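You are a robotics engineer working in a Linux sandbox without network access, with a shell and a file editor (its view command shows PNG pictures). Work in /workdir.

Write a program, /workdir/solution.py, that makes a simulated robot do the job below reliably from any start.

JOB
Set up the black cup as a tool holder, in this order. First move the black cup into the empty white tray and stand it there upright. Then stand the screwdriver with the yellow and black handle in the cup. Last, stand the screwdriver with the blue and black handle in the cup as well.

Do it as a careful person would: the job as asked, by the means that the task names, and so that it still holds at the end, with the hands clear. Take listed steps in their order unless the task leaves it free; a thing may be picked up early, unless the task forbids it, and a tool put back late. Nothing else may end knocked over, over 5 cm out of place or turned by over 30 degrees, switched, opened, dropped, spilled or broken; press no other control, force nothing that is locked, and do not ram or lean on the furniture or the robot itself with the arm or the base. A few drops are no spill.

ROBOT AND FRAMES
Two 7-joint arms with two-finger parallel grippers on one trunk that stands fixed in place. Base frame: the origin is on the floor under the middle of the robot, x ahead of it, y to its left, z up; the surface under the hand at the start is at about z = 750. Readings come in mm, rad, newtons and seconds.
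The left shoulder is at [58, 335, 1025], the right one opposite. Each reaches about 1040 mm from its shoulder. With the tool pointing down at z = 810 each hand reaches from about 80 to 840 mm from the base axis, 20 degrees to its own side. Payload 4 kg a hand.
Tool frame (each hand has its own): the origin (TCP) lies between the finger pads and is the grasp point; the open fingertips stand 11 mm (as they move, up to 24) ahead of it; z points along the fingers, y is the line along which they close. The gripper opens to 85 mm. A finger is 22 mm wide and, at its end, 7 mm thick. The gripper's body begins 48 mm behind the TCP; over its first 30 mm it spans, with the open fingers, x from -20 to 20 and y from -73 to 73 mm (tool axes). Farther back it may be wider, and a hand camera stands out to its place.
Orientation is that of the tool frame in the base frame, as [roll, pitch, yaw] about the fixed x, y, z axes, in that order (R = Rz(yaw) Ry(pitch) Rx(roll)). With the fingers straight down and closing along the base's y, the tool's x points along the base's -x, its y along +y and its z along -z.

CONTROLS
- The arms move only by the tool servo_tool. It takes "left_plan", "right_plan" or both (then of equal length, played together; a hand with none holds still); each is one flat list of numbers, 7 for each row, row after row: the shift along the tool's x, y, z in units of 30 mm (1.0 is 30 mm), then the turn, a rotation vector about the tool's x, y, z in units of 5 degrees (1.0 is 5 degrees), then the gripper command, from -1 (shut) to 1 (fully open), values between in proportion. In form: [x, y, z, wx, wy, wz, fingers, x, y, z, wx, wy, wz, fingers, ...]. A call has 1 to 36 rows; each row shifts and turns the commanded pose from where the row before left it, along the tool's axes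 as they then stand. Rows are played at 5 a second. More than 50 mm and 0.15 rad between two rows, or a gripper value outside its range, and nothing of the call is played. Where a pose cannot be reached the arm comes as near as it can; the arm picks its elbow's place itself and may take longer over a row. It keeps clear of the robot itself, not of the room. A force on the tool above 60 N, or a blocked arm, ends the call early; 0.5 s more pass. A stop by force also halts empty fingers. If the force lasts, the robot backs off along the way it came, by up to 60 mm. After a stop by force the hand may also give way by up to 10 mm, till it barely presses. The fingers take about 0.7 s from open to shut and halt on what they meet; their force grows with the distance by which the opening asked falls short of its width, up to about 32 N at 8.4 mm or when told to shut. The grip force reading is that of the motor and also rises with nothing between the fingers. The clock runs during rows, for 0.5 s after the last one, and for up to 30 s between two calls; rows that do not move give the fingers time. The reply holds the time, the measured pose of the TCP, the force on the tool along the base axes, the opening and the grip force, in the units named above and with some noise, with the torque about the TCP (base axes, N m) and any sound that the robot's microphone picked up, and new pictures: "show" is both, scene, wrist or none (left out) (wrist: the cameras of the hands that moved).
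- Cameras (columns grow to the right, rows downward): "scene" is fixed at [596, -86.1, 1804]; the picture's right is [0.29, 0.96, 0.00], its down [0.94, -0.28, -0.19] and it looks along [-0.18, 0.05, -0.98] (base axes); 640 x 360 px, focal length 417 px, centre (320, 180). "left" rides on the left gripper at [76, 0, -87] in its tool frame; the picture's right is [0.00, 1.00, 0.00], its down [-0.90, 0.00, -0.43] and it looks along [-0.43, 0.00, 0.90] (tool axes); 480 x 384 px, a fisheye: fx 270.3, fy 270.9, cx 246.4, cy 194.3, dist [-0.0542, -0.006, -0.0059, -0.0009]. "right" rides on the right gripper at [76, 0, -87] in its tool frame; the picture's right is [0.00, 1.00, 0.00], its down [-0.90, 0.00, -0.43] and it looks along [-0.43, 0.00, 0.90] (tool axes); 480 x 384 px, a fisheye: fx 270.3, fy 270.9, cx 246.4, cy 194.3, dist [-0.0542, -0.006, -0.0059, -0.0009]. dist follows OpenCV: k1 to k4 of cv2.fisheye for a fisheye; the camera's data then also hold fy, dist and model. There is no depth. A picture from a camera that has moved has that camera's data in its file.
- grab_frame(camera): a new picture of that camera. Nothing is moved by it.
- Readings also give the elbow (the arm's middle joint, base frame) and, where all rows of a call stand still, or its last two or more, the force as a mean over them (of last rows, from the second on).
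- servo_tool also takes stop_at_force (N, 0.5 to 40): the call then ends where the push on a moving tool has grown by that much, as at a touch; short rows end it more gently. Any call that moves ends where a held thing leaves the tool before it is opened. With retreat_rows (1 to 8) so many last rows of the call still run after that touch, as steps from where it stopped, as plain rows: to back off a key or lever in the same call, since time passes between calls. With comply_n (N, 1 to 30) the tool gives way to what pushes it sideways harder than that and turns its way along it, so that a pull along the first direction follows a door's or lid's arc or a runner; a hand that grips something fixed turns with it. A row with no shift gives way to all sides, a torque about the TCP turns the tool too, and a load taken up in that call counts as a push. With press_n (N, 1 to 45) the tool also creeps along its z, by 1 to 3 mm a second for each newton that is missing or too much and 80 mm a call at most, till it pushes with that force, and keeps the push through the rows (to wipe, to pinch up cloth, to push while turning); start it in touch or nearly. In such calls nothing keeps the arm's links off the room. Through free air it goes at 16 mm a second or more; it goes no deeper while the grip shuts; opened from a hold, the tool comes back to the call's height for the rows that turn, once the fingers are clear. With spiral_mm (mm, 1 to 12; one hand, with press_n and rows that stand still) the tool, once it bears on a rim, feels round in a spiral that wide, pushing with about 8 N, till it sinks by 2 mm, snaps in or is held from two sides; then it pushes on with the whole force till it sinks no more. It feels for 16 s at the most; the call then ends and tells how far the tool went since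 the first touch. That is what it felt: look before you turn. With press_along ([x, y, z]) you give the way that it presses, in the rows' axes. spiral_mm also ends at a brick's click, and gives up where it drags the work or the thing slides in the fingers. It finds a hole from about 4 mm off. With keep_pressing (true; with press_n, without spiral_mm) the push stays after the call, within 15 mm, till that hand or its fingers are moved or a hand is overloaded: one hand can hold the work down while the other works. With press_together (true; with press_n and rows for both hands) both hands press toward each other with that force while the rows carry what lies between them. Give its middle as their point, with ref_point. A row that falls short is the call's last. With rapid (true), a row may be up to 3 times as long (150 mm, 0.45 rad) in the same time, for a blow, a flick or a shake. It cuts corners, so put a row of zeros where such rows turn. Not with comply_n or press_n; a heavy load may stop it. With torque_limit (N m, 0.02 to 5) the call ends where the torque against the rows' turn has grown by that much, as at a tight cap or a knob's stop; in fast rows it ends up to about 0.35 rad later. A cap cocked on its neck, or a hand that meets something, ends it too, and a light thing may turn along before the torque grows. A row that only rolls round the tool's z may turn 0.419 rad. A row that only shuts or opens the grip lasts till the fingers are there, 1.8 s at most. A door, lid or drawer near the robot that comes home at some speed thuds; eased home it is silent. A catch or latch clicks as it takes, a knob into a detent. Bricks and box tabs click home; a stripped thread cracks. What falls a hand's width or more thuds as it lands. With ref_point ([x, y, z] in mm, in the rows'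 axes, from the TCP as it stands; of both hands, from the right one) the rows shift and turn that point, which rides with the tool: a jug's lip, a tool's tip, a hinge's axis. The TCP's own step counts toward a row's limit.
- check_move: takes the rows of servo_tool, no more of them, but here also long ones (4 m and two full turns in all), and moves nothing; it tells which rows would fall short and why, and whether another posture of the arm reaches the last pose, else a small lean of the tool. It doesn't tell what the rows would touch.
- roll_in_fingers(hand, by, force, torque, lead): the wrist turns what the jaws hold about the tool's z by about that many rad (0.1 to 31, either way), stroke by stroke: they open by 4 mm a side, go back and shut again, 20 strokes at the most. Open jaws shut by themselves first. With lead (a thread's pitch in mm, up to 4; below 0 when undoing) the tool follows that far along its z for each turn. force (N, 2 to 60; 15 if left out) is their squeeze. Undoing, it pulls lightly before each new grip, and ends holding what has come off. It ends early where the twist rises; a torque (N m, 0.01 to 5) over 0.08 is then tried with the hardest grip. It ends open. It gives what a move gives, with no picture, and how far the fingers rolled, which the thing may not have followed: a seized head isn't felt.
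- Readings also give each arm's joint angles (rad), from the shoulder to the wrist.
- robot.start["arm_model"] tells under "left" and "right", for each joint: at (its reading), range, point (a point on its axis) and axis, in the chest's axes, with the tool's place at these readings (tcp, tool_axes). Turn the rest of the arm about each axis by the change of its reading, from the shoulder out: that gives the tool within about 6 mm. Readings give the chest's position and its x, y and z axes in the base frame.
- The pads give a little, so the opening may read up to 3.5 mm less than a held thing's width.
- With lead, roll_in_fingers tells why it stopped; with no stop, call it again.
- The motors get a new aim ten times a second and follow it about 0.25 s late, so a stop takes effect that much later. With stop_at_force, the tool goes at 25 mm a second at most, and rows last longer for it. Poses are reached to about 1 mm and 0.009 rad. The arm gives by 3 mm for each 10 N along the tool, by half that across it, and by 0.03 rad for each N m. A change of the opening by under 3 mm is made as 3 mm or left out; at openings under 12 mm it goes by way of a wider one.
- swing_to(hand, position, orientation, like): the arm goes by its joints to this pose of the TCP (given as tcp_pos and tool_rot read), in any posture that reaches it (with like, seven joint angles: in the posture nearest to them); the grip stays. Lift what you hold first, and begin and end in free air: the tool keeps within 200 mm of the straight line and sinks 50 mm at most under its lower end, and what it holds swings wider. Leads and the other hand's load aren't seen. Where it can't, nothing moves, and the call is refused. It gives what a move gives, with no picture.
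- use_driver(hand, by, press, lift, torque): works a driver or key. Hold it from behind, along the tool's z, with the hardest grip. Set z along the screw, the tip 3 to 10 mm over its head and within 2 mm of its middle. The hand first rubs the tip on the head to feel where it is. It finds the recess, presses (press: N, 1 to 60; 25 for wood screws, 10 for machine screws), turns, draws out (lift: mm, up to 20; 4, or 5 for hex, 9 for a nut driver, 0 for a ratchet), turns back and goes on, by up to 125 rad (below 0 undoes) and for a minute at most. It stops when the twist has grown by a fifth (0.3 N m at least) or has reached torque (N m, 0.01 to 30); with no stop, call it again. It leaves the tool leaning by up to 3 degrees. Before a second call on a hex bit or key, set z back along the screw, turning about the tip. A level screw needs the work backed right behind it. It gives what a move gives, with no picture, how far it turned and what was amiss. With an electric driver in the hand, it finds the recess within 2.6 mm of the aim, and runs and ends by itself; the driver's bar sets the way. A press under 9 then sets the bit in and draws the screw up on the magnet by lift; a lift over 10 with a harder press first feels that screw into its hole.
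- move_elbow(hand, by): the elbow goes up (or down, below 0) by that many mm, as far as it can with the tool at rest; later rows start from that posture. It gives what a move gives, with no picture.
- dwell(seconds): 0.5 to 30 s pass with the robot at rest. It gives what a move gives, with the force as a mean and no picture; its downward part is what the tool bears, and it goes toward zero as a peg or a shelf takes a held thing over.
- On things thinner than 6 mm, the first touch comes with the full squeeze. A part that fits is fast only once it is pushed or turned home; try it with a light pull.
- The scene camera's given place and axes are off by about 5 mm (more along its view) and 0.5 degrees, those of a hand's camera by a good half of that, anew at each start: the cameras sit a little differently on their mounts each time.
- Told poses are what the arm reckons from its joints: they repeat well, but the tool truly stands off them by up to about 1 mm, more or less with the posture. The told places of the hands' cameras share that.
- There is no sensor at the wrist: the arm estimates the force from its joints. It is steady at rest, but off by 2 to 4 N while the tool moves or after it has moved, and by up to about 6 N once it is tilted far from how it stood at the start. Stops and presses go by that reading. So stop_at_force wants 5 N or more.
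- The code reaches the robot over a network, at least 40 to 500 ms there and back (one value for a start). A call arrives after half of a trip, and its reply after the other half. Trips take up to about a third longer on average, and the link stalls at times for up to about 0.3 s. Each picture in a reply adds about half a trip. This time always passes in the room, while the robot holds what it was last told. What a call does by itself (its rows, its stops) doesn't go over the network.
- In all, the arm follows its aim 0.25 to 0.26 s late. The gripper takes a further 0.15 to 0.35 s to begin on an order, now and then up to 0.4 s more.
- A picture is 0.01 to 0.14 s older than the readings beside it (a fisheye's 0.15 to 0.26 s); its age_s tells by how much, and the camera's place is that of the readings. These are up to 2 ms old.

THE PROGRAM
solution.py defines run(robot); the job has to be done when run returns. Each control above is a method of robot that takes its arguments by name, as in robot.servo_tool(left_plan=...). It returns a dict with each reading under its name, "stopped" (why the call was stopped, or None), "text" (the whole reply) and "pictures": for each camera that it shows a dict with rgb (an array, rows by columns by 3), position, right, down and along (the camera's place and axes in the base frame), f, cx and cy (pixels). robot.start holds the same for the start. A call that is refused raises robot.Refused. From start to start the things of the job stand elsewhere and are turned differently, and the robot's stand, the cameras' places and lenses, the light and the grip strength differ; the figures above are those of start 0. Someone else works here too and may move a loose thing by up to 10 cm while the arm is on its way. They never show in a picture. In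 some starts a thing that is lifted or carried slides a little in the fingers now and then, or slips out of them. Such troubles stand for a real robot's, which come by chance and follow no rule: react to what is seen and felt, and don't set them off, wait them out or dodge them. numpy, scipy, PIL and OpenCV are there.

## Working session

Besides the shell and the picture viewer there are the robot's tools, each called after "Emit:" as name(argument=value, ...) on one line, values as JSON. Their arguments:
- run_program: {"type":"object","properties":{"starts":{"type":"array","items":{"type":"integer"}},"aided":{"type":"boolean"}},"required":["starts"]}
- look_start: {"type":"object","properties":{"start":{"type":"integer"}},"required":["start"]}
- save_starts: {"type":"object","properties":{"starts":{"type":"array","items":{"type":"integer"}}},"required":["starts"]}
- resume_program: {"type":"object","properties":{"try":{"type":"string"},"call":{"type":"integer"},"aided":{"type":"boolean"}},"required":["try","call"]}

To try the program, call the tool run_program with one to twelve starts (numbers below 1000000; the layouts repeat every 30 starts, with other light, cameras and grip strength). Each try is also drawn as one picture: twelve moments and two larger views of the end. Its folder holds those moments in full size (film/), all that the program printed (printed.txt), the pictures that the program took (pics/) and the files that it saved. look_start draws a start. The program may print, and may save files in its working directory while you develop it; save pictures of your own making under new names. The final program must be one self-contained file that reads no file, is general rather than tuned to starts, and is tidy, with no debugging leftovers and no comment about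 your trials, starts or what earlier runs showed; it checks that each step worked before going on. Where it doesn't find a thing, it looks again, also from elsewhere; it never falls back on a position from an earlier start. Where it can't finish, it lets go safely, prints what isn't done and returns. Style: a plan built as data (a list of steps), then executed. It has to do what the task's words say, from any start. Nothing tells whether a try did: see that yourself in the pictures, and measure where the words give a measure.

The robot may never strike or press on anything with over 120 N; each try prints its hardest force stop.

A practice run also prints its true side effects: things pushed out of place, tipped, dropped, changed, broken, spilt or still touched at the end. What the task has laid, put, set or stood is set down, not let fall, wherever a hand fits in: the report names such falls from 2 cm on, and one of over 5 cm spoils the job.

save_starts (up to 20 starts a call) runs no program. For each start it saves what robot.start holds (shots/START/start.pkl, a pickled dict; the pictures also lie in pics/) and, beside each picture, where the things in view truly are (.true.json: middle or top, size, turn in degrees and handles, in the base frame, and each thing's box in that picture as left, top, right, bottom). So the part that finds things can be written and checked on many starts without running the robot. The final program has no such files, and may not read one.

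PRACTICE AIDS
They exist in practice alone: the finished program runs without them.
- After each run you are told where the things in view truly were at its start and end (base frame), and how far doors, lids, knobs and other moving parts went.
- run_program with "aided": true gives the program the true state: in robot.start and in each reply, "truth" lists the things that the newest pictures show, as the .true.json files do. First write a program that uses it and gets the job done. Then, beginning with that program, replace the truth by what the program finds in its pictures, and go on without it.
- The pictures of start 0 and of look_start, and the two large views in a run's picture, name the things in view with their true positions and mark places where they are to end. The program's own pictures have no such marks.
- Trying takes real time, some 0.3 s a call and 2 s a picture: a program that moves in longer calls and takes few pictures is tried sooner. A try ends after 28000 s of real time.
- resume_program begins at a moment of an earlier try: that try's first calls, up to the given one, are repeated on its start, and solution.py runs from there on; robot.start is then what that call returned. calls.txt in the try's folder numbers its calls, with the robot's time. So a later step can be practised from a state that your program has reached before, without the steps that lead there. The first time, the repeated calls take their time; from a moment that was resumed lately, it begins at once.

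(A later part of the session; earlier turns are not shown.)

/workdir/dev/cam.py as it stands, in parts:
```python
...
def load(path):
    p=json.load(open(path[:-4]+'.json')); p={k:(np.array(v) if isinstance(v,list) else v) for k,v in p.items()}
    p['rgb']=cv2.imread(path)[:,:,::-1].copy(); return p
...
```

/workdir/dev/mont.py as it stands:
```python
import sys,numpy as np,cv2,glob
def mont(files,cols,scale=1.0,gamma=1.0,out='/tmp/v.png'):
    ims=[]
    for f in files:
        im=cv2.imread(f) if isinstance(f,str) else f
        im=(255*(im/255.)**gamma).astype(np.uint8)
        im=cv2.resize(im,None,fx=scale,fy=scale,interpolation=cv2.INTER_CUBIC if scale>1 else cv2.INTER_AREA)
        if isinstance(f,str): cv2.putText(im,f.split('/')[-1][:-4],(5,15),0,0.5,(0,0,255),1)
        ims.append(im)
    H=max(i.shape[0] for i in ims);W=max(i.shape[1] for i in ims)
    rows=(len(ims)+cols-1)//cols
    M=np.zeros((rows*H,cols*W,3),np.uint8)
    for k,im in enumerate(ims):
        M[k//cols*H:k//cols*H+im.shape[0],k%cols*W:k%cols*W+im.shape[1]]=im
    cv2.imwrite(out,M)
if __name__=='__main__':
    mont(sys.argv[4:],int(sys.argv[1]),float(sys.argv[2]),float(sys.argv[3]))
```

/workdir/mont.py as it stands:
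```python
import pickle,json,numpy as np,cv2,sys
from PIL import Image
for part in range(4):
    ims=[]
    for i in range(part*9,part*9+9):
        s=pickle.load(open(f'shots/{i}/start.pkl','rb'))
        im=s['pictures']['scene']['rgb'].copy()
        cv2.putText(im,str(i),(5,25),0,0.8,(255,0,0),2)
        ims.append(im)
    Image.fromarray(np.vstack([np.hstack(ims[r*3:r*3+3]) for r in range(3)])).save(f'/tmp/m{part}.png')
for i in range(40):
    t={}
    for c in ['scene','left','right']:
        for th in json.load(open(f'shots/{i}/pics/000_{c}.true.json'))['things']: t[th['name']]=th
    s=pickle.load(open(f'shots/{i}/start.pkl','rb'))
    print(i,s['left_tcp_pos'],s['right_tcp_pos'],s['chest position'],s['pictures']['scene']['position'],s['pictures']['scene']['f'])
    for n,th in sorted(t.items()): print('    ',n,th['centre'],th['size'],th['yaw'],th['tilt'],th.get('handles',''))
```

```bash
cd /workdir; ls runs; ls runs/007*; cat runs/007*/printed.txt | cut -c1-260
```

```text
003_start1
004_start0
005_start15
006_start0
007_start0
007_start1
runs/007_start0:
calls.txt
film
film.png
log.pkl
pics
printed.txt
solution.py

runs/007_start1:
calls.txt
film
film.png
log.pkl
pics
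printed.txt
solution.py
  [survey] t=9.6 cup [669.0, -11.0, 813.0] y-175.0 t0; parts [435.0, 6.0, 765.0] y73.0 t0; cross [506.0, 297.0, 765.0] y-37.0 t0; flat  [491.0, -217.0, 765.0] y7.0 t0;
cup grasp right [195.   0.] ((np.float64(3.4033920413889427), np.float64(0.0), -1), np.float64(77.27784190151023)) 0.29406879295106614 [array([669., -11., 805.]), array([552. ,  -2.5, 805. ]), array([435.,   6., 805.])]
  [cup_hover] t=19.2 cup [669.0, -11.0, 813.0] y-175.0 t0; parts [435.0, 6.0, 765.0] y73.0 t0; cross [506.0, 297.0, 765.0] y-37.0 t0; flat  [491.0, -217.0, 765.0] y7.0 t0;
   hover [609.3 -26.8 944.3] gap 44.0 0.0 F [-0.4, -1.1, -0.2] q [0.48, 0.85, -0.06, 0.87, 0.04, 1.42, 1.31] None []
reach True
   down [609.  -26.9 869.1] gap 44.0 0.0 F [0.5, -1.1, 1.3] q [0.48, 0.91, -0.07, 1.01, 0.05, 1.23, 1.3] None []
   shut [609.  -26.8 870. ] gap 3.5 27.9 F [0.5, -1.6, 1.7] q [0.48, 0.9, -0.06, 1.02, 0.06, 1.21, 1.3] None ['left_mean force: [2.03, 1.48, 0.4]', 'right_mean force: [0.57, -1.38, 1.41]']
  [cup_shut] t=24.6 cup [669.0, -11.0, 813.0] y-175.0 t0; parts [435.0, 6.0, 765.0] y73.0 t0; cross [506.0, 297.0, 765.0] y-37.0 t0; flat  [491.0, -217.0, 765.0] y7.0 t0;
   lift [608.8 -27.9 923.1] gap 3.5 27.7 F [0.3, 0.3, -2.5] q [0.47, 0.87, -0.07, 0.91, 0.05, 1.37, 1.3] None []
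  [cup_lift] t=26.4 cup [667.0, -12.0, 864.0] y-174.0 t2; parts [435.0, 6.0, 765.0] y73.0 t0; cross [506.0, 297.0, 765.0] y-37.0 t0; flat  [491.0, -217.0, 765.0] y7.0 t0;
   over [373.4   5.6 924.8] gap 3.5 27.6 F [1.5, 0.0, -3.1] q [0.77, 0.48, -0.07, 1.64, 0.04, 1.03, 0.72] None []
  [cup_over] t=29.6 cup [434.0, 6.0, 863.0] y171.0 t2; parts [435.0, 6.0, 765.0] y73.0 t0; cross [506.0, 297.0, 765.0] y-37.0 t0; flat  [491.0, -217.0, 765.0] y7.0 t0;
   set [374.    6.5 876.6] gap 3.5 27.8 F [-0.5, -0.1, 0.5] q [0.79, 0.54, -0.04, 1.72, 0.04, 0.87, 0.72] stopped in row 6 (right hand): the force on the tool changed by as much as was asked; the commanded pose now lies on the row's line, as far along as the t
   nominal z 872.0
  [cup_set] t=35.2 cup [436.0, 7.0, 817.0] y171.0 t1; parts [435.0, 6.0, 765.0] y73.0 t0; cross [506.0, 297.0, 765.0] y-37.0 t0; flat  [491.0, -217.0, 765.0] y7.0 t0;
  [cup_done] t=38.8 cup [435.0, 7.0, 817.0] y171.0 t0; parts [435.0, 6.0, 765.0] y73.0 t0; cross [506.0, 297.0, 765.0] y-37.0 t0; flat  [491.0, -217.0, 765.0] y7.0 t0;
yellow grasp left ((np.float64(0.5235987755982988), 1), np.float64(169.18020391279794)) 1.7961452180500452
  [yellow_hover] t=53.1 cup [435.0, 7.0, 817.0] y171.0 t0; parts [435.0, 6.0, 765.0] y73.0 t0; cross [506.0, 297.0, 765.0] y-37.0 t0; flat  [491.0, -217.0, 765.0] y7.0 t0;
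   down [448.8 340.1 779.4] gap 62.4 0.1 F [1.4, 1.8, 2.2] q [-0.91, 0.82, -0.74, 2.38, -0.33, -0.19, 1.4] None []
   shut [448.6 340.2 779.5] gap 33.5 32.0 F [1.5, 1.6, 1.1] q [-0.91, 0.82, -0.74, 2.38, -0.33, -0.19, 1.4] None ['left_mean force: [1.5, 1.62, 1.28]', 'right_mean force: [1.73, -0.81, 0.15]']
  [yellow_shut] t=58.0 cup [435.0, 7.0, 817.0] y171.0 t0; parts [435.0, 6.0, 765.0] y73.0 t0; cross [506.0, 297.0, 765.0] y-37.0 t0; flat  [491.0, -217.0, 765.0] y7.0 t0;
TROUBLE Trouble('the left hand did not arrive (stopped in row 9 (left hand): the held thing left the tool; the commanded pose is now the measured one)')
   now [449.7 340.4 913.8] gap 0.0 25.1 F [0.6, 1.0, -0.5] q [-1.07, 0.36, -0.87, 2.25, -0.4, 0.35, 1.28] stopped in row 9 (left hand): the held thing left the tool; the commanded pose is now the measured one ['heard: thud', 'stopped in row 9 (left hand): the 
   now [ 300.1 -440.1 1129.8] gap 44.0 0.0 F [1.8, -0.6, 0.2] q [-0.43, -0.21, 0.4, 1.85, -0.35, 1.47, 2.47] stopped in row 9 (left hand): the held thing left the tool; the commanded pose is now the measured one ['heard: thud', 'stopped in row 9 (left hand): t
  [trouble] t=60.5 cup [435.0, 7.0, 817.0] y171.0 t0; parts [435.0, 6.0, 765.0] y73.0 t0; cross [517.0, 296.0, 765.0] y-37.0 t0; flat  [491.0, -217.0, 765.0] y7.0 t0;
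  [survey] t=9.5 cup [991.0, -98.0, 813.0] y165.0 t0; parts [489.0, 140.0, 765.0] y-10.0 t0; cross [622.0, 240.0, 765.0] y-90.0 t0; flat  [482.0, -211.0, 765.0] y60.0 t0;
cup grasp right [120.  48.] ((np.float64(2.0943951023931953), np.float64(0.8377580409572782), -1), np.float64(72.49627137325247)) 2.1786729466291828 [array([991., -98., 805.]), array([740.,  21., 805.]), array([489., 140., 805.])]
  [cup_hover] t=23.8 cup [991.0, -98.0, 813.0] y165.0 t0; parts [489.0, 140.0, 765.0] y-10.0 t0; cross [622.0, 240.0, 765.0] y-90.0 t0; flat  [482.0, -211.0, 765.0] y60.0 t0;
   hover [926.7 -63.4 946.8] gap 43.9 0.0 F [0.5, 1.0, 0.6] q [0.19, 1.11, -0.11, 0.65, -0.25, 0.6, 0.48] None []
reach True
   down [952.5 -49.2 878.4] gap 43.9 0.0 F [-0.5, -0.3, -0.6] q [0.21, 1.29, -0.1, 0.46, -0.25, 0.6, 0.47] None []
   shut [953.3 -48.4 879.3] gap 5.3 34.8 F [-0.4, 0.4, 0.5] q [0.21, 1.29, -0.11, 0.47, -0.25, 0.59, 0.48] None ['left_mean force: [1.57, -0.53, -0.22]', 'right_mean force: [-0.33, 0.12, -0.4]']
  [cup_shut] t=30.4 cup [990.0, -98.0, 813.0] y165.0 t0; parts [489.0, 140.0, 765.0] y-10.0 t0; cross [622.0, 240.0, 765.0] y-90.0 t0; flat  [482.0, -211.0, 765.0] y60.0 t0;
   lift [952.4 -48.  931. ] gap 5.3 35.2 F [0.6, 1.5, -3.6] q [0.22, 1.25, -0.08, 0.38, -0.23, 0.71, 0.42] None []
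  [cup_lift] t=32.7 cup [989.0, -99.0, 866.0] y165.0 t0; parts [489.0, 140.0, 765.0] y-10.0 t0; cross [622.0, 240.0, 765.0] y-90.0 t0; flat  [482.0, -211.0, 765.0] y60.0 t0;
   over [439.6 175.9 934.7] gap 5.3 34.8 F [0.1, -0.1, -3.3] q [1.14, 0.52, 0.18, 1.95, -0.51, -0.17, 0.3] None []
  [cup_over] t=40.5 cup [487.0, 139.0, 867.0] y180.0 t0; parts [489.0, 140.0, 765.0] y-10.0 t0; cross [622.0, 240.0, 765.0] y-90.0 t0; flat  [482.0, -211.0, 765.0] y60.0 t0;
   set [441.7 179.3 883.7] gap 5.3 35.4 F [0.1, 1.5, -0.4] q [1.02, 0.64, 0.03, 1.98, -0.46, -0.34, 0.28] stopped in row 8 (right hand): the force on the tool changed by as much as was asked; the commanded pose now lies on the row's line, as far along as the t
   nominal z 880.9954960485619
  [cup_set] t=47.7 cup [490.0, 141.0, 817.0] y180.0 t0; parts [489.0, 140.0, 765.0] y-10.0 t0; cross [622.0, 240.0, 765.0] y-90.0 t0; flat  [482.0, -211.0, 765.0] y60.0 t0;
  [cup_done] t=51.9 cup [490.0, 141.0, 817.0] y180.0 t0; parts [489.0, 140.0, 765.0] y-10.0 t0; cross [622.0, 240.0, 765.0] y-90.0 t0; flat  [482.0, -211.0, 765.0] y60.0 t0;
NO DIRECT yellow
blue grasp right ((np.float64(0.7853981633974483), 1), np.float64(169.73018409349652)) 1.2881647225984387
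  [blue_hover] t=65.1 cup [490.0, 141.0, 817.0] y180.0 t0; parts [489.0, 140.0, 765.0] y-10.0 t0; cross [622.0, 240.0, 765.0] y-90.0 t0; flat  [482.0, -211.0, 765.0] y60.0 t0;
   down [ 441.2 -281.1  777.6] gap 62.0 0.0 F [0.4, 1.4, -0.9] q [-0.48, 0.82, -0.0, 2.33, 1.52, -0.78, 0.02] None []
   shut [ 440.8 -280.9  777.3] gap 33.7 37.2 F [0.1, 1.0, -0.4] q [-0.48, 0.82, -0.0, 2.33, 1.52, -0.78, 0.02] None ['left_mean force: [-1.06, -1.37, -0.68]', 'right_mean force: [0.13, 1.24, -0.56]']
  [blue_shut] t=71.1 cup [490.0, 141.0, 817.0] y180.0 t0; parts [489.0, 140.0, 765.0] y-10.0 t0; cross [622.0, 240.0, 765.0] y-90.0 t0; flat  [482.0, -211.0, 765.0] y59.0 t1;
   lift [ 442.1 -280.7  912.9] gap 33.7 36.9 F [-0.7, 0.7, -2.1] q [-0.46, 0.4, 0.03, 2.27, 1.96, -0.88, -0.63] None []
  [blue_lift] t=74.3 cup [490.0, 141.0, 817.0] y180.0 t0; parts [489.0, 140.0, 765.0] y-10.0 t0; cross [622.0, 240.0, 765.0] y-90.0 t0; flat  [483.0, -211.0, 901.0] y59.0 t1;
   held Rod(butt=array([-25.6,  -1.1, -11. ]), axis=array([0.7, 0. , 0.7])) Rod(butt=array([-28.2,   0.6,  -8.8]), axis=array([0.7, 0. , 0.7]))
blue stand [90.  0.] 36.61164626274676 0.696167772774237
   above [ 488.8  193.4 1089. ] gap 33.7 36.6 F [0.5, 0.6, -1.2] q [0.74, 0.71, -0.02, 0.77, -0.28, 1.38, -2.29] None []
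  [blue_above] t=89.3 cup [490.0, 141.0, 817.0] y180.0 t0; parts [489.0, 140.0, 765.0] y-10.0 t0; cross [622.0, 240.0, 765.0] y-90.0 t0; flat  [491.0, 174.0, 1009.0] y-88.0 t68;
   held Rod(butt=array([-26.9,  -1.2,  -9.2]), axis=array([0.7, 0. , 0.7]))
  [blue_mid] t=92.3 cup [490.0, 141.0, 817.0] y180.0 t0; parts [489.0, 140.0, 765.0] y-10.0 t0; cross [622.0, 240.0, 765.0] y-90.0 t0; flat  [489.0, 175.0, 920.0] y-91.0 t70;
   set [489.  192.3 942.6] gap 33.7 37.4 F [-0.1, 1.1, -0.9] q [0.71, 0.75, -0.06, 1.18, -0.35, 0.94, -2.14] stopped in row 7 (right hand): the force on the tool changed by as much as was asked; the commanded pose now lies on the row's line, as far along as th
   nominal [489.  191.7 939.8]
  [blue_set] t=97.7 cup [490.0, 141.0, 817.0] y180.0 t0; parts [489.0, 140.0, 765.0] y-10.0 t0; cross [622.0, 240.0, 765.0] y-90.0 t0; flat  [489.0, 175.0, 862.0] y-90.0 t70;
  [blue_open] t=99.9 cup [490.0, 141.0, 817.0] y180.0 t0; parts [489.0, 140.0, 765.0] y-10.0 t0; cross [622.0, 240.0, 765.0] y-90.0 t0; flat  [488.0, 179.0, 861.0] y-90.0 t67;
  [blue_done] t=102.7 cup [490.0, 141.0, 817.0] y180.0 t0; parts [489.0, 140.0, 765.0] y-10.0 t0; cross [622.0, 240.0, 765.0] y-90.0 t0; flat  [488.0, 179.0, 861.0] y-90.0 t67;
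  [end] t=121.3 cup [490.0, 141.0, 817.0] y180.0 t0; parts [489.0, 140.0, 765.0] y-10.0 t0; cross [622.0, 240.0, 765.0] y-90.0 t0; flat  [488.0, 179.0, 861.0] y-90.0 t67;
```

```bash
cd /workdir; cat > dev/showlog.py <<'E'
import sys,pickle,cv2,numpy as np; sys.path.insert(0,'/workdir/dev')
from mont import mont
L=pickle.load(open(sys.argv[1]+'/log.pkl','rb')); cols=int(sys.argv[2]); sc=float(sys.argv[3]); sel=sys.argv[4:]
ims=[]
for i,e in enumerate(L):
    if not sel or any(s==str(i) or s==e['tag'] or s==e['tag']+':'+e['cam'] for s in sel):
        im=e['pic']['rgb'][:,:,::-1].copy()
        if e['cam']=='scene': im=cv2.resize(im,(480,270),interpolation=cv2.INTER_AREA)
        cv2.putText(im,'%d %s %s'%(i,e['tag'],e['cam']),(5,15),0,0.5,(0,0,255),1); ims.append(im)
mont(ims,cols,sc,0.75)
E
python3 dev/showlog.py runs/007_start1 4 1 survey:left cup_hover:right cup_shut cup_over cup_done:right blue_hover:right blue_shut blue_lift blue_above:right blue_above:left blue_mid blue_open blue_done:right blue_done:left
```

```text
(no output)
```

View /tmp/v.png

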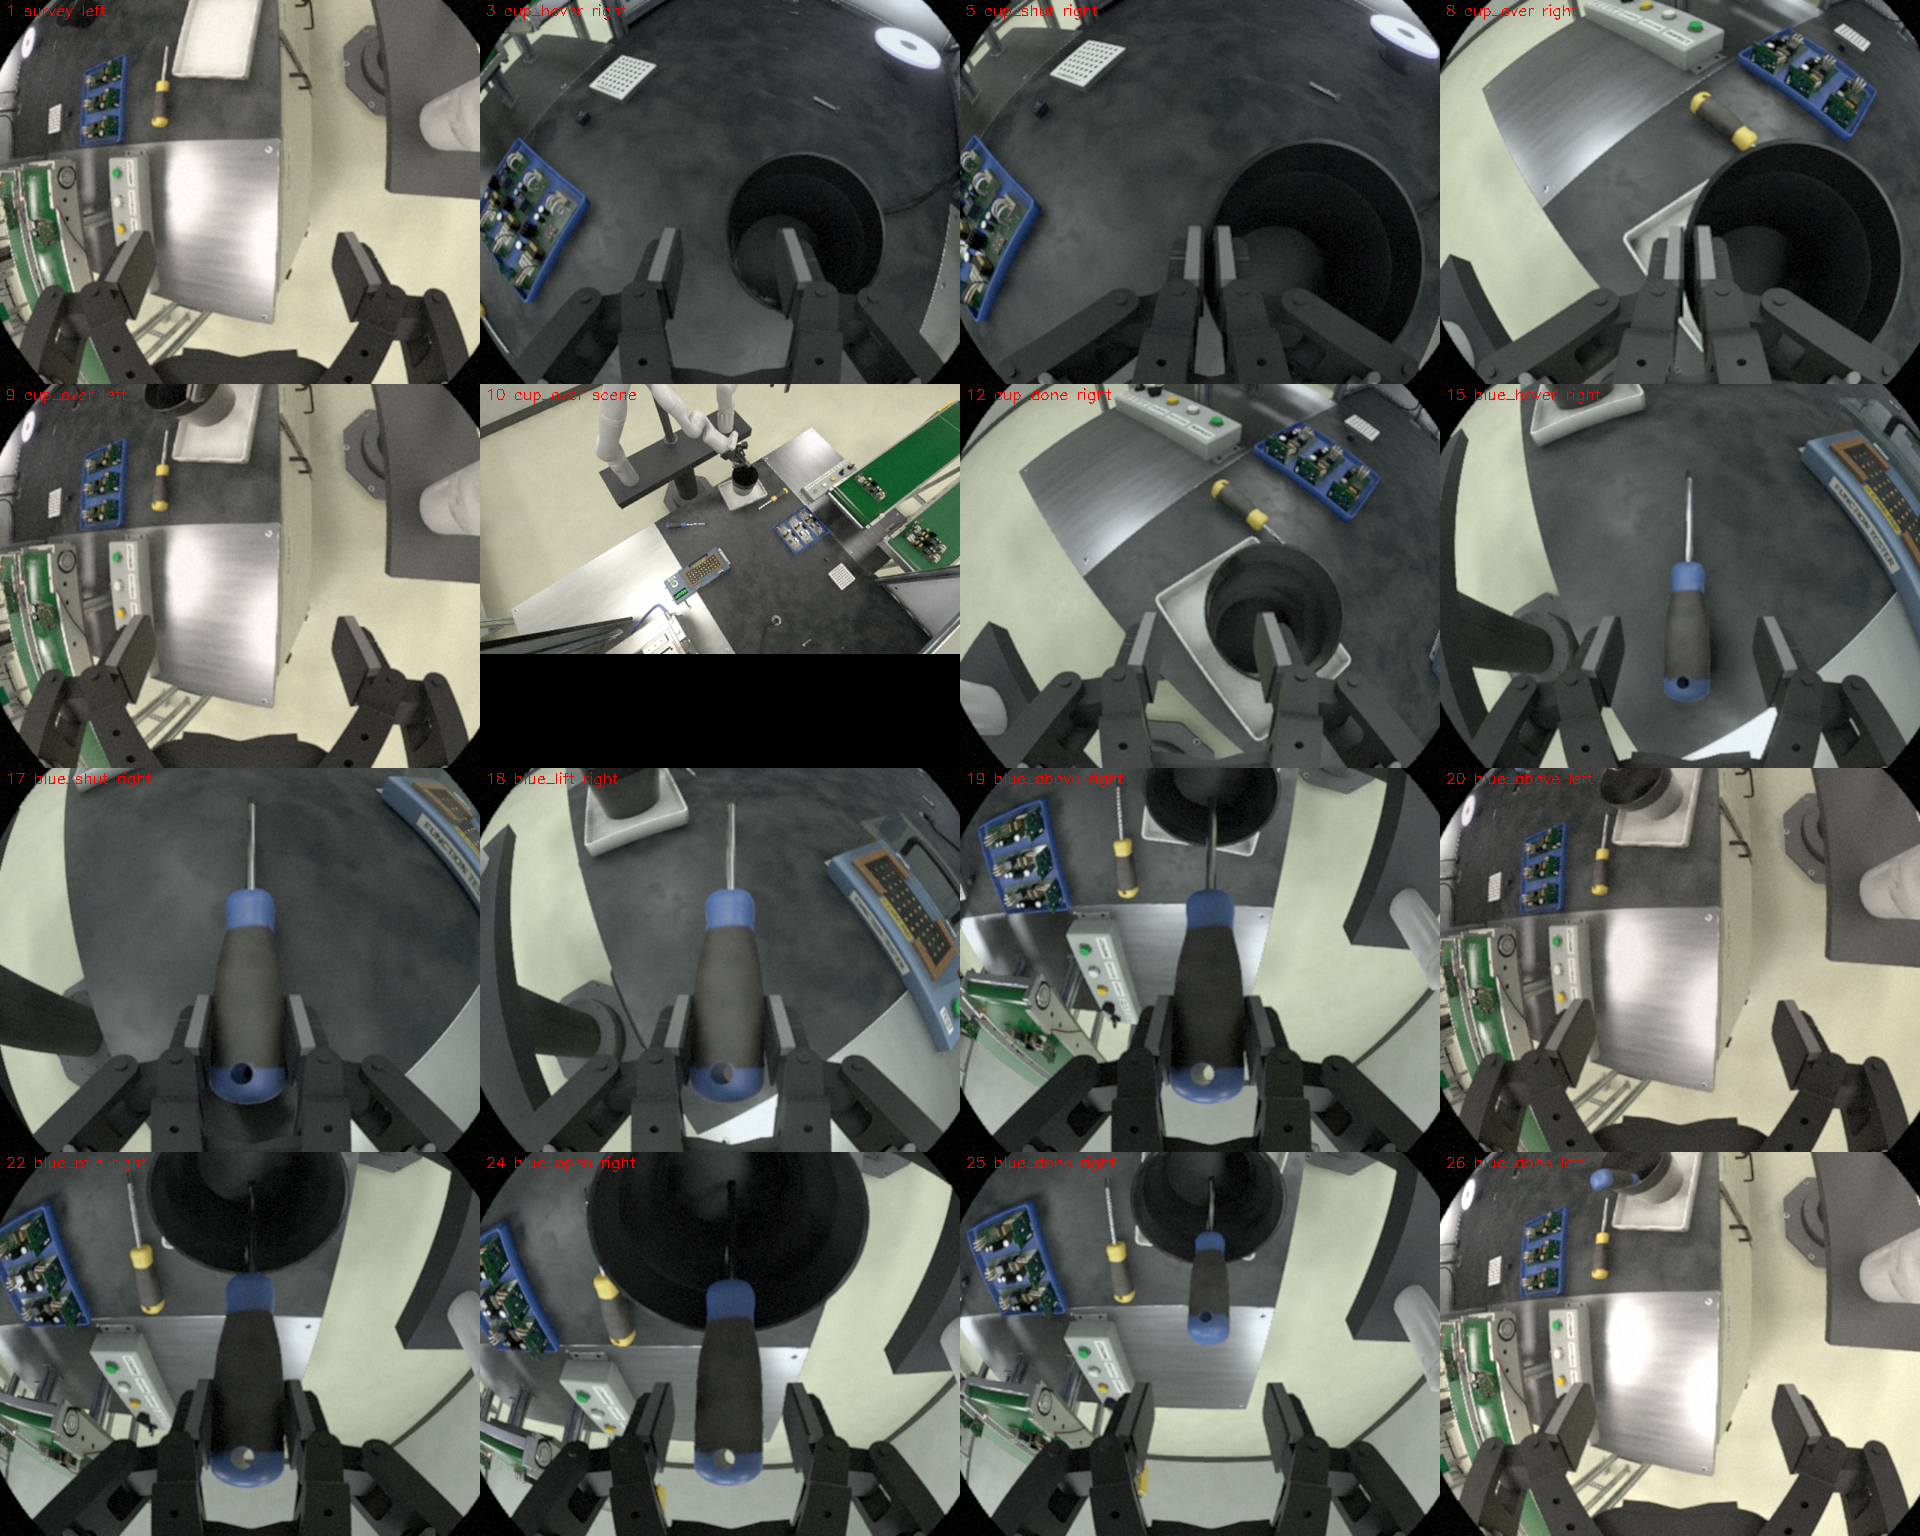

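```bash
cd /workdir && ls -la . src dev runs && cat src/10_head.py src/20_chain.py
```

```text
.:
total 76
drwxr-xr-x  8 agent agent  4096 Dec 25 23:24 .
drwxr-xr-x 22 root  root   4096 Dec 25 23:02 ..
drwxr-xr-x  2 agent agent  4096 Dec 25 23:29 dev
-rw-r--r--  1 agent agent   889 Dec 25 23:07 mont.py
-rw-r--r--  1 agent agent   397 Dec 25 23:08 mont2.py
drwxr-xr-x  2 agent agent  4096 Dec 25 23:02 pics
drwxr-xr-x  8 agent agent  4096 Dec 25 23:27 runs
drwxr-xr-x 42 agent agent  4096 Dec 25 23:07 shots
-rw-r--r--  1 agent agent 29250 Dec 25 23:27 solution.py
drwxr-xr-x  2 agent agent  4096 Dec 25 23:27 src
drwxr-xr-x  3 agent agent  4096 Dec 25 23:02 start0
-rw-r--r--  1 agent agent   570 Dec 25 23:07 tr.py

dev:
total 40
drwxr-xr-x 2 agent agent 4096 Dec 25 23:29 .
drwxr-xr-x 8 agent agent 4096 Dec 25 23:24 ..
-rw-r--r-- 1 agent agent 2172 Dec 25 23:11 base.py
-rw-r--r-- 1 agent agent 1681 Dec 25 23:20 cam.py
-rw-r--r-- 1 agent agent 1510 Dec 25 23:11 e1.py
-rw-r--r-- 1 agent agent  462 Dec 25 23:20 e2.py
-rw-r--r-- 1 agent agent  828 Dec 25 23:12 mont.py
-rw-r--r-- 1 agent agent 5700 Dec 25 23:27 proto.py
-rw-r--r-- 1 agent agent  578 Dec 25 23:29 showlog.py

runs:
total 32
drwxr-xr-x 8 agent agent 4096 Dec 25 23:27 .
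drwxr-xr-x 8 agent agent 4096 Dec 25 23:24 ..
drwxr-xr-x 3 agent agent 4096 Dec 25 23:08 003_start1
drwxr-xr-x 4 agent agent 4096 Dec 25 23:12 004_start0
drwxr-xr-x 4 agent agent 4096 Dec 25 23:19 005_start15
drwxr-xr-x 4 agent agent 4096 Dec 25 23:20 006_start0
drwxr-xr-x 4 agent agent 4096 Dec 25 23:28 007_start0
drwxr-xr-x 4 agent agent 4096 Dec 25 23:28 007_start1

src:
total 44
drwxr-xr-x 2 agent agent 4096 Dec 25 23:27 .
drwxr-xr-x 8 agent agent 4096 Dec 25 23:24 ..
-rw-r--r-- 1 agent agent 4406 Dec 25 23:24 10_head.py
-rw-r--r-- 1 agent agent 4206 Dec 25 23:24 20_chain.py
-rw-r--r-- 1 agent agent 2744 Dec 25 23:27 40_bench.py
-rw-r--r-- 1 agent agent 5393 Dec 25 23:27 50_arm.py
-rw-r--r-- 1 agent agent 6801 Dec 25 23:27 60_plan.py
"""Stand the black cup in the white tray, then stand two screwdrivers in the cup.

Things are found by fitting their known shapes to the pictures.  Grasps and
postures are chosen with a model of the arms and of what stands on the bench.
Lengths are in mm and angles in rad, in the base frame unless said otherwise.
"""
from collections import namedtuple
from itertools import product

import cv2
import numpy as np
from scipy import ndimage
from scipy.spatial.transform import Rotation

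UP = np.array([0.0, 0.0, 1.0])
HANDS = {"left": 1, "right": -1}
BENCH_Z = 750.0
FIXTURE_Z = 895.0

CUP_HEIGHT, CUP_RIM, CUP_FOOT, CUP_WALL, CUP_FLOOR = 125.0, 64.5, 52.0, 2.5, 4.0
TRAY_HALF, TRAY_HEIGHT, TRAY_FLOOR = np.array([110.0, 80.0]), 30.0, 3.0

# A screwdriver, measured from its butt: coloured cap, black grip, coloured collar, shaft.
DRIVER_LENGTH = {"yellow": 204.0, "blue": 214.0}
CAP_END, COLLAR_START, HANDLE_END = 18.0, 80.0, 104.0
PROFILE = ([0, 2, 6, 12, 55, 80, 93, 101, 104, 104.1, 214], [7, 11, 15, 16.3, 15.8, 12.5, 13.3, 11, 6, 3, 3])
HANDLE_RADIUS = 16.0
LYING_SLOPE = 0.035

FULL_GAP = 85.0
FINGERTIP = 24.0

Pose = namedtuple("Pose", "p R")
Rod = namedtuple("Rod", "butt axis")
Tray = namedtuple("Tray", "centre yaw")


class Trouble(Exception):
    """A step did not go as planned and has to be taken up anew."""


# ---------------------------------------------------------------- geometry

def unit(v):
    v = np.asarray(v, float)
    return v / np.maximum(np.linalg.norm(v, axis=-1, keepdims=True), 1e-9)


def heading(angle):
    """The level unit vector(s) at this angle from the base's x."""
    angle = np.asarray(angle, float)
    return np.stack([np.cos(angle), np.sin(angle), np.zeros_like(angle)], -1)


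def turn(axis, angle):
    return Rotation.from_rotvec(np.multiply.outer(angle, axis)).as_matrix()


def turn_between(R, S):
    """The rotation vector that takes R to S, in R's own axes."""
    return Rotation.from_matrix(np.swapaxes(R, -1, -2) @ S).as_rotvec()


def axes(z, towards):
    """Tool axes with this z, and with x as near to `towards` as can be."""
    z = unit(z)
    x = unit(towards - z * np.dot(towards, z))
    return np.column_stack([x, np.cross(z, x), z])


def shifted(pose, by):
    return Pose(pose.p + by, pose.R)


def stacked(poses):
    return Pose(np.array([pose.p for pose in poses]), np.array([pose.R for pose in poses]))


def to_base(pose, points):
    """Tool-frame points in the base frame, for one pose or a stack of them."""
    return pose.p[..., None, :] + points @ np.swapaxes(pose.R, -1, -2)


def between(start, goals, step, angle):
    """Poses from `start` through all `goals`, no farther apart than `step` and `angle`."""
    poses = []
    for goal in goals:
        w = turn_between(start.R, goal.R)
        count = int(max(1, np.ceil(np.linalg.norm(goal.p - start.p) / step), np.ceil(np.linalg.norm(w) / angle)))
        for part in np.arange(1, count + 1) / count:
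            poses.append(Pose(start.p + part * (goal.p - start.p), start.R @ turn(w, part)))
        start = goal
    return poses


def level_distance(a, b):
    return np.linalg.norm((np.asarray(a) - b)[..., :2], axis=-1)


def balls_along(a, b, radius, count):
    return np.column_stack([np.linspace(a, b, count), np.broadcast_to(radius, count)])


def rod_balls(rod, colour):
    stations = np.r_[np.linspace(12, 92, 6), np.linspace(112, DRIVER_LENGTH[colour] - 3, 8)]
    return np.column_stack([rod.butt + stations[:, None] * rod.axis, np.interp(stations, *PROFILE)])


def hand_balls(gap):
    """The gripper, its camera and the wrist as balls (x, y, z, radius) in the tool frame."""
    back = 13.0 * (gap / FULL_GAP) ** 3
    balls = [(80, 0, -97, 18), (55, 0, -110, 9), (-42, 0, -92, 17), (-42, 0, -108, 17), (0, 0, -70, 25),
             (0, 0, -110, 40), (0, 0, -150, 40), (0, 0, -190, 40), (0, 0, -230, 42), (0, 0, -270, 50)]
    for side in (-1, 1):
        balls += [(x, side * (gap / 2 + 6), z - back, 7) for x in (-5, 5) for z in (17, 5, -7)]
        balls += [(x, side * (gap / 2 + y), z - back, 9) for x in (-6, 6) for y, z in ((6, -23), (22, -25))]
        balls += [(0, side * (gap / 4 + 38), -45 - back, 14), (0, side * 56, -66 - back, 14),
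                  (0, side * 22, -75, 24), (9, side * (gap / 4 + 10), -42, 12), (-9, side * (gap / 4 + 10), -42, 12),
                  (57, side * 28, -154, 24)]
    return np.array(balls, float)


# ---------------------------------------------------------------- arm model

class Chain:
    """Forward and inverse kinematics of one arm, for many postures at once."""

    NEUTRAL = np.array([0.0, 0.3, 0.0, 1.4, 0.0, 0.8, 0.0])
    STIFFNESS = np.array([0.05, 0.1, 0.5, 0.0, 0.15, 0.05, 0.05])
    MARGIN = np.array([0.3, 0.3, 0.3, 0.1, 0.3, 0.15, 0.3])

    def __init__(self, model, chest):
        self.at = np.array(model["at"])
        self.axis = unit(model["axis"])
        self.point = np.array(model["point"]) + chest
        self.tcp = np.array(model["tcp"]) + chest
        self.tool = Rotation.from_matrix(np.array(model["tool_axes"]).T).as_matrix()
        self.low, self.high = np.array(model["range"]).T + np.outer([1, -1], self.MARGIN)

    def forward(self, q):
        """The tool poses, and the joints' axes and points, at the postures q."""
        R, t = np.tile(np.eye(3), (len(q), 1, 1)), np.zeros((len(q), 3))
        joint_axes, points = [], []
        for axis, point, angle in zip(self.axis, self.point, (q - self.at).T):
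            joint_axes.append(R @ axis)
            points.append(R @ point + t)
            R = R @ turn(axis, angle)
            t = points[-1] - R @ point
        return Pose(R @ self.tcp + t, R @ self.tool), np.stack(joint_axes, 1), np.stack(points, 1)

    def solve(self, goal, q, rounds=12, relax=0.0):
        """Postures near q that reach the stacked goals, and which of them do."""
        for left in range(rounds, -1, -1):
            pose, joint_axes, points = self.forward(q)
            miss = np.hstack([(goal.p - pose.p) / 300, (pose.R @ turn_between(pose.R, goal.R)[..., None])[..., 0]])
            size = np.linalg.norm(miss, axis=1, keepdims=True)
            if not left:
                return q, size[:, 0] < 0.005
            J = np.concatenate([np.cross(joint_axes, pose.p[:, None] - points) / 300, joint_axes], 2)
            ease = relax * self.STIFFNESS * (self.NEUTRAL - q) * (left > 5)
            want = miss * np.minimum(1, 0.5 / (size + 1e-9)) - (ease[:, None] @ J)[:, 0]
            damping = (1e-3 + 0.05 * np.minimum(size, 0.5))[..., None] * np.eye(6)
            step = J @ np.linalg.solve(np.swapaxes(J, 1, 2) @ J + damping, want[..., None])
            q = np.clip(q + ease + step[..., 0], self.low, self.high)

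    def strain(self, q):
        """How awkward the postures are: far from neutral or close to a joint's end."""
        room = np.minimum(q - self.low, self.high - q)
        return (self.STIFFNESS * (q - self.NEUTRAL) ** 2).sum(-1) + np.exp(-room / 0.15).sum(-1)

    def postures(self, goal, now):
        """The easiest elbow-up posture for each stacked goal, and which goals have one."""
        seeds = np.array([[self.at[0] + self.at[2] * np.sign(self.axis[0, 2] * self.axis[2, 2]), 0.4, 0, 1.4, 0, bend, roll]
                          for bend in (1.2, -0.5) for roll in (-2.0, 0.0, 2.0)])
        count = len(goal.p)
        many = Pose(*(np.repeat(part, len(seeds), 0) for part in goal))
        q, good = self.solve(many, np.tile(seeds, (count, 1)), rounds=40, relax=0.6)
        good &= self.forward(q)[2][:, 3, 2] > self.point[1, 2] + 20
        cost = np.where(good, self.strain(q) + 0.05 * np.abs(q - now).max(1), np.inf).reshape(count, -1)
        return q.reshape(count, -1, 7)[np.arange(count), cost.argmin(1)], np.isfinite(cost.min(1))

    def follow(self, q, legs):
        """Track a list of stacked goals from the postures q: the last postures, success and worst strain."""
        good, worst = np.ones(len(q), bool), self.strain(q)
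        for goal in legs:
            q, reached = self.solve(goal, q)
            good, worst = good & reached, np.maximum(worst, self.strain(q))
        return q, good, worst

    def balls(self, q, tool_balls):
        """Centres and radii of balls that fill the arm and what rides on its tool, at the postures q."""
        pose, _, points = self.forward(q)
        parts = np.linspace(0, 1, 6)[:, None]
        links = [points[:, None, a] + parts * (points[:, None, b] - points[:, None, a]) for a, b in ((1, 3), (3, 5))]
        return np.concatenate([to_base(pose, tool_balls[:, :3])] + links, 1), np.r_[tool_balls[:, 3], [62.0] * 12]
```

```bash
cd /workdir && cat src/40_bench.py src/50_arm.py
```

```text
# ---------------------------------------------------------------- what stands on the bench

class Bench:
    """Where the things were last seen, and how far any ball keeps from them."""

    # Tall machines flank the work area: (start ahead of the fixtures' front, least |y|, top).
    FLANKS = ((-10, 350, 830), (70, 335, 1030), (-90, 620, 3000))

    def __init__(self):
        self.cup = None
        self.tray = None
        self.rods = {}
        self.fixture_distance = None
        self.front = None
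        self.near_limit = None

    def to_fixtures(self, points):
        cells = np.moveaxis((points[..., :2] - GRID_CORNER) / GRID_STEP, -1, 0)
        aside = ndimage.map_coordinates(self.fixture_distance, cells, order=1, mode="nearest")
        gaps = [box_distance(aside, points[..., 2] - FIXTURE_Z)]
        gaps += [box_distance(self.front + ahead - points[..., 0], side - np.abs(points[..., 1]), points[..., 2] - top)
                 for ahead, side, top in self.FLANKS]
        return np.min(gaps, 0)

    def to_cup(self, points):
        height = points[..., 2] - self.cup[2]
        wall = np.interp(height, [0, 90, CUP_HEIGHT], [CUP_FOOT, CUP_RIM - 2, CUP_RIM]) - CUP_WALL / 2
        return np.hypot(level_distance(points, self.cup) - wall, np.maximum(height - CUP_HEIGHT, 0)) - CUP_WALL / 2

    def to_tray(self, points):
        local = np.abs((points - self.tray.centre) @ turn(UP, self.tray.yaw))
        return box_distance(local[..., 0] - TRAY_HALF[0], local[..., 1] - TRAY_HALF[1],
                            points[..., 2] - BENCH_Z - TRAY_HEIGHT)

    def clearance(self, points, radii, without=()):
        """The least gap between the balls (last axis) and all that is not named in `without`."""
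        parts = {"top": lambda at: at[..., 2] - BENCH_Z, "fixtures": self.to_fixtures,
                 "cup": self.to_cup, "tray": self.to_tray}
        gaps = [distance(points) for name, distance in parts.items() if name not in without]
        gaps += [to_rod(points, rod, colour) for colour, rod in self.rods.items() if colour not in without]
        return (np.min(gaps, 0) - radii).min(-1)


def box_distance(*beyond):
    """The distance to a box from how far a point is beyond each pair of its faces; below 0 inside."""
    beyond = np.array(beyond)
    return np.linalg.norm(np.maximum(beyond, 0), axis=0) + np.minimum(beyond.max(0), 0)


def to_rod(points, rod, colour):
    station = np.clip((points - rod.butt) @ rod.axis, 10, DRIVER_LENGTH[colour])
    return np.linalg.norm(points - rod.butt - station[..., None] * rod.axis, axis=-1) - np.interp(station, *PROFILE)


def lying_rod(x, y, yaw):
    return Rod(np.array([x, y, BENCH_Z + HANDLE_RADIUS + 1]), unit(heading(yaw) - LYING_SLOPE * UP))


# ---------------------------------------------------------------- moving an arm

class Arm:
    """One arm with its gripper: its readings and its checked motions."""

    def __init__(self, robot, readings, name, bench):
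        self.robot, self.readings, self.name, self.bench = robot, readings, name, bench
        self.side = HANDS[name]
        self.chain = Chain(robot.start["arm_model"][name], np.array(robot.start["chest position"]))
        self.other = None
        self.asked_gap = FULL_GAP
        self.load = np.zeros((0, 4))
        self.load_name = None
        rest = Pose(np.array([300.0, 440.0 * self.side, 1130.0]),
                    axes(np.array([0.35, -0.3 * self.side, -1.0]), np.array([0.0, -self.side, 0.0])))
        self.rest = self.chain.postures(stacked([rest]), self.q)[0][0]

    @property
    def pose(self):
        return Pose(np.array(self.readings[f"{self.name}_tcp_pos"], float),
                    Rotation.from_euler("xyz", self.readings[f"{self.name}_tool_rot"]).as_matrix())

    @property
    def q(self):
        return np.array(self.readings[f"{self.name}_joint angles"], float)

    @property
    def gap(self):
        return self.readings[f"{self.name}_finger_gap"]

    def rows(self, poses):
        rows, last = [], self.pose
        for pose in poses:
            rows.append([*(last.R.T @ (pose.p - last.p) / 30), *(np.degrees(turn_between(last.R, pose.R)) / 5),
                         2 * self.asked_gap / FULL_GAP - 1])
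            last = pose
        return rows

    def play(self, rows, **options):
        """Play the rows; tell why they were stopped, if they were."""
        for first in range(0, len(rows), 36):
            plan = [float(value) for row in rows[first:first + 36] for value in row]
            self.readings.update(self.robot.servo_tool(**{f"{self.name}_plan": plan}, **options))
            if self.readings["stopped"]:
                return self.readings["stopped"]
        return None

    def reaches(self, *goals):
        plan = [float(value) for row in self.rows(goals) for value in row]
        return "fall short" not in self.robot.check_move(**{f"{self.name}_plan": plan})["text"]

    def glide(self, *goals, step=25.0):
        """Go along straight lines through free air."""
        stopped = self.play(self.rows(between(self.pose, goals, step, 0.1)))
        if stopped or np.linalg.norm(self.pose.p - goals[-1].p) > 8:
            raise Trouble(f"the {self.name} hand did not arrive ({stopped or 'out of reach'})")

    def feel(self, goal, step=5.0, force=8.0):
        """Go slowly toward the goal; tell whether something was touched on the way."""
        return bool(self.play(self.rows(between(self.pose, [goal], step, 0.03)), stop_at_force=force))

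    def grip(self, gap):
        self.asked_gap = gap
        self.play(self.rows([self.pose] * 3))

    def clearance(self, q, tool_balls, without=()):
        """The least gap to the bench's things and to the other arm at each of the postures."""
        points, radii = self.chain.balls(q, tool_balls)
        theirs, their_radii = self.other.chain.balls(self.other.q[None], hand_balls(FULL_GAP)[:10])
        apart = np.linalg.norm(points[:, :, None] - theirs[0], axis=-1) - radii[:, None] - their_radii
        return np.minimum(self.bench.clearance(points, radii, without), apart.min((1, 2)) - 40)

    def route(self, goal):
        """Postures that lead to the goal by straight, clear moves of the joints."""
        balls = np.vstack([hand_balls(max(self.gap, 30.0)), self.load])
        without = (self.load_name,)
        parts = np.linspace(0, 1, 17)[:, None]
        ends = self.clearance(np.array([self.q, goal]), balls, without)
        wanted = np.minimum(45, np.minimum(ends[0] - 4 + 150 * parts[:, 0], ends[1] - 4 + 150 * parts[::-1, 0]))
        if (self.clearance(self.q + parts * (goal - self.q), balls, without) >= wanted).all():
            return [goal]
        vias = (self.q + goal) / 2 + np.random.default_rng(0).normal(0, 0.45, (150, 7))
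        vias = np.clip(vias, self.chain.low, self.chain.high)
        for via in sorted(vias, key=lambda v: np.linalg.norm(v - self.q) + np.linalg.norm(v - goal)):
            path = np.vstack([self.q + parts * (via - self.q), via + parts * (goal - via)])
            if (self.clearance(path, balls, without) >= np.repeat(wanted, 2)).all():
                return [via, goal]
        raise Trouble(f"the {self.name} arm has no clear way")

    def swing(self, goal):
        """Go to a posture, in pieces short enough that the way is the one that was checked."""
        for end in self.route(goal):
            start = self.q
            count = int(np.ceil(np.abs((end - start) * [1, 1, 1, 1, 0.7, 0.7, 0.4]).max() / 0.9))
            for q in start + np.arange(1, count + 1)[:, None] / count * (end - start):
                if np.abs(q - self.q).max() < 0.02:
                    continue
                pose = self.chain.forward(q[None])[0]
                self.readings.update(self.robot.swing_to(
                    hand=self.name, position=pose.p[0].tolist(), like=q.tolist(),
                    orientation=Rotation.from_matrix(pose.R[0]).as_euler("xyz").tolist()))
                if self.readings["stopped"]:
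                    raise Trouble(f"the {self.name} arm was stopped ({self.readings['stopped']})")

    def park(self):
        self.swing(self.rest)
```

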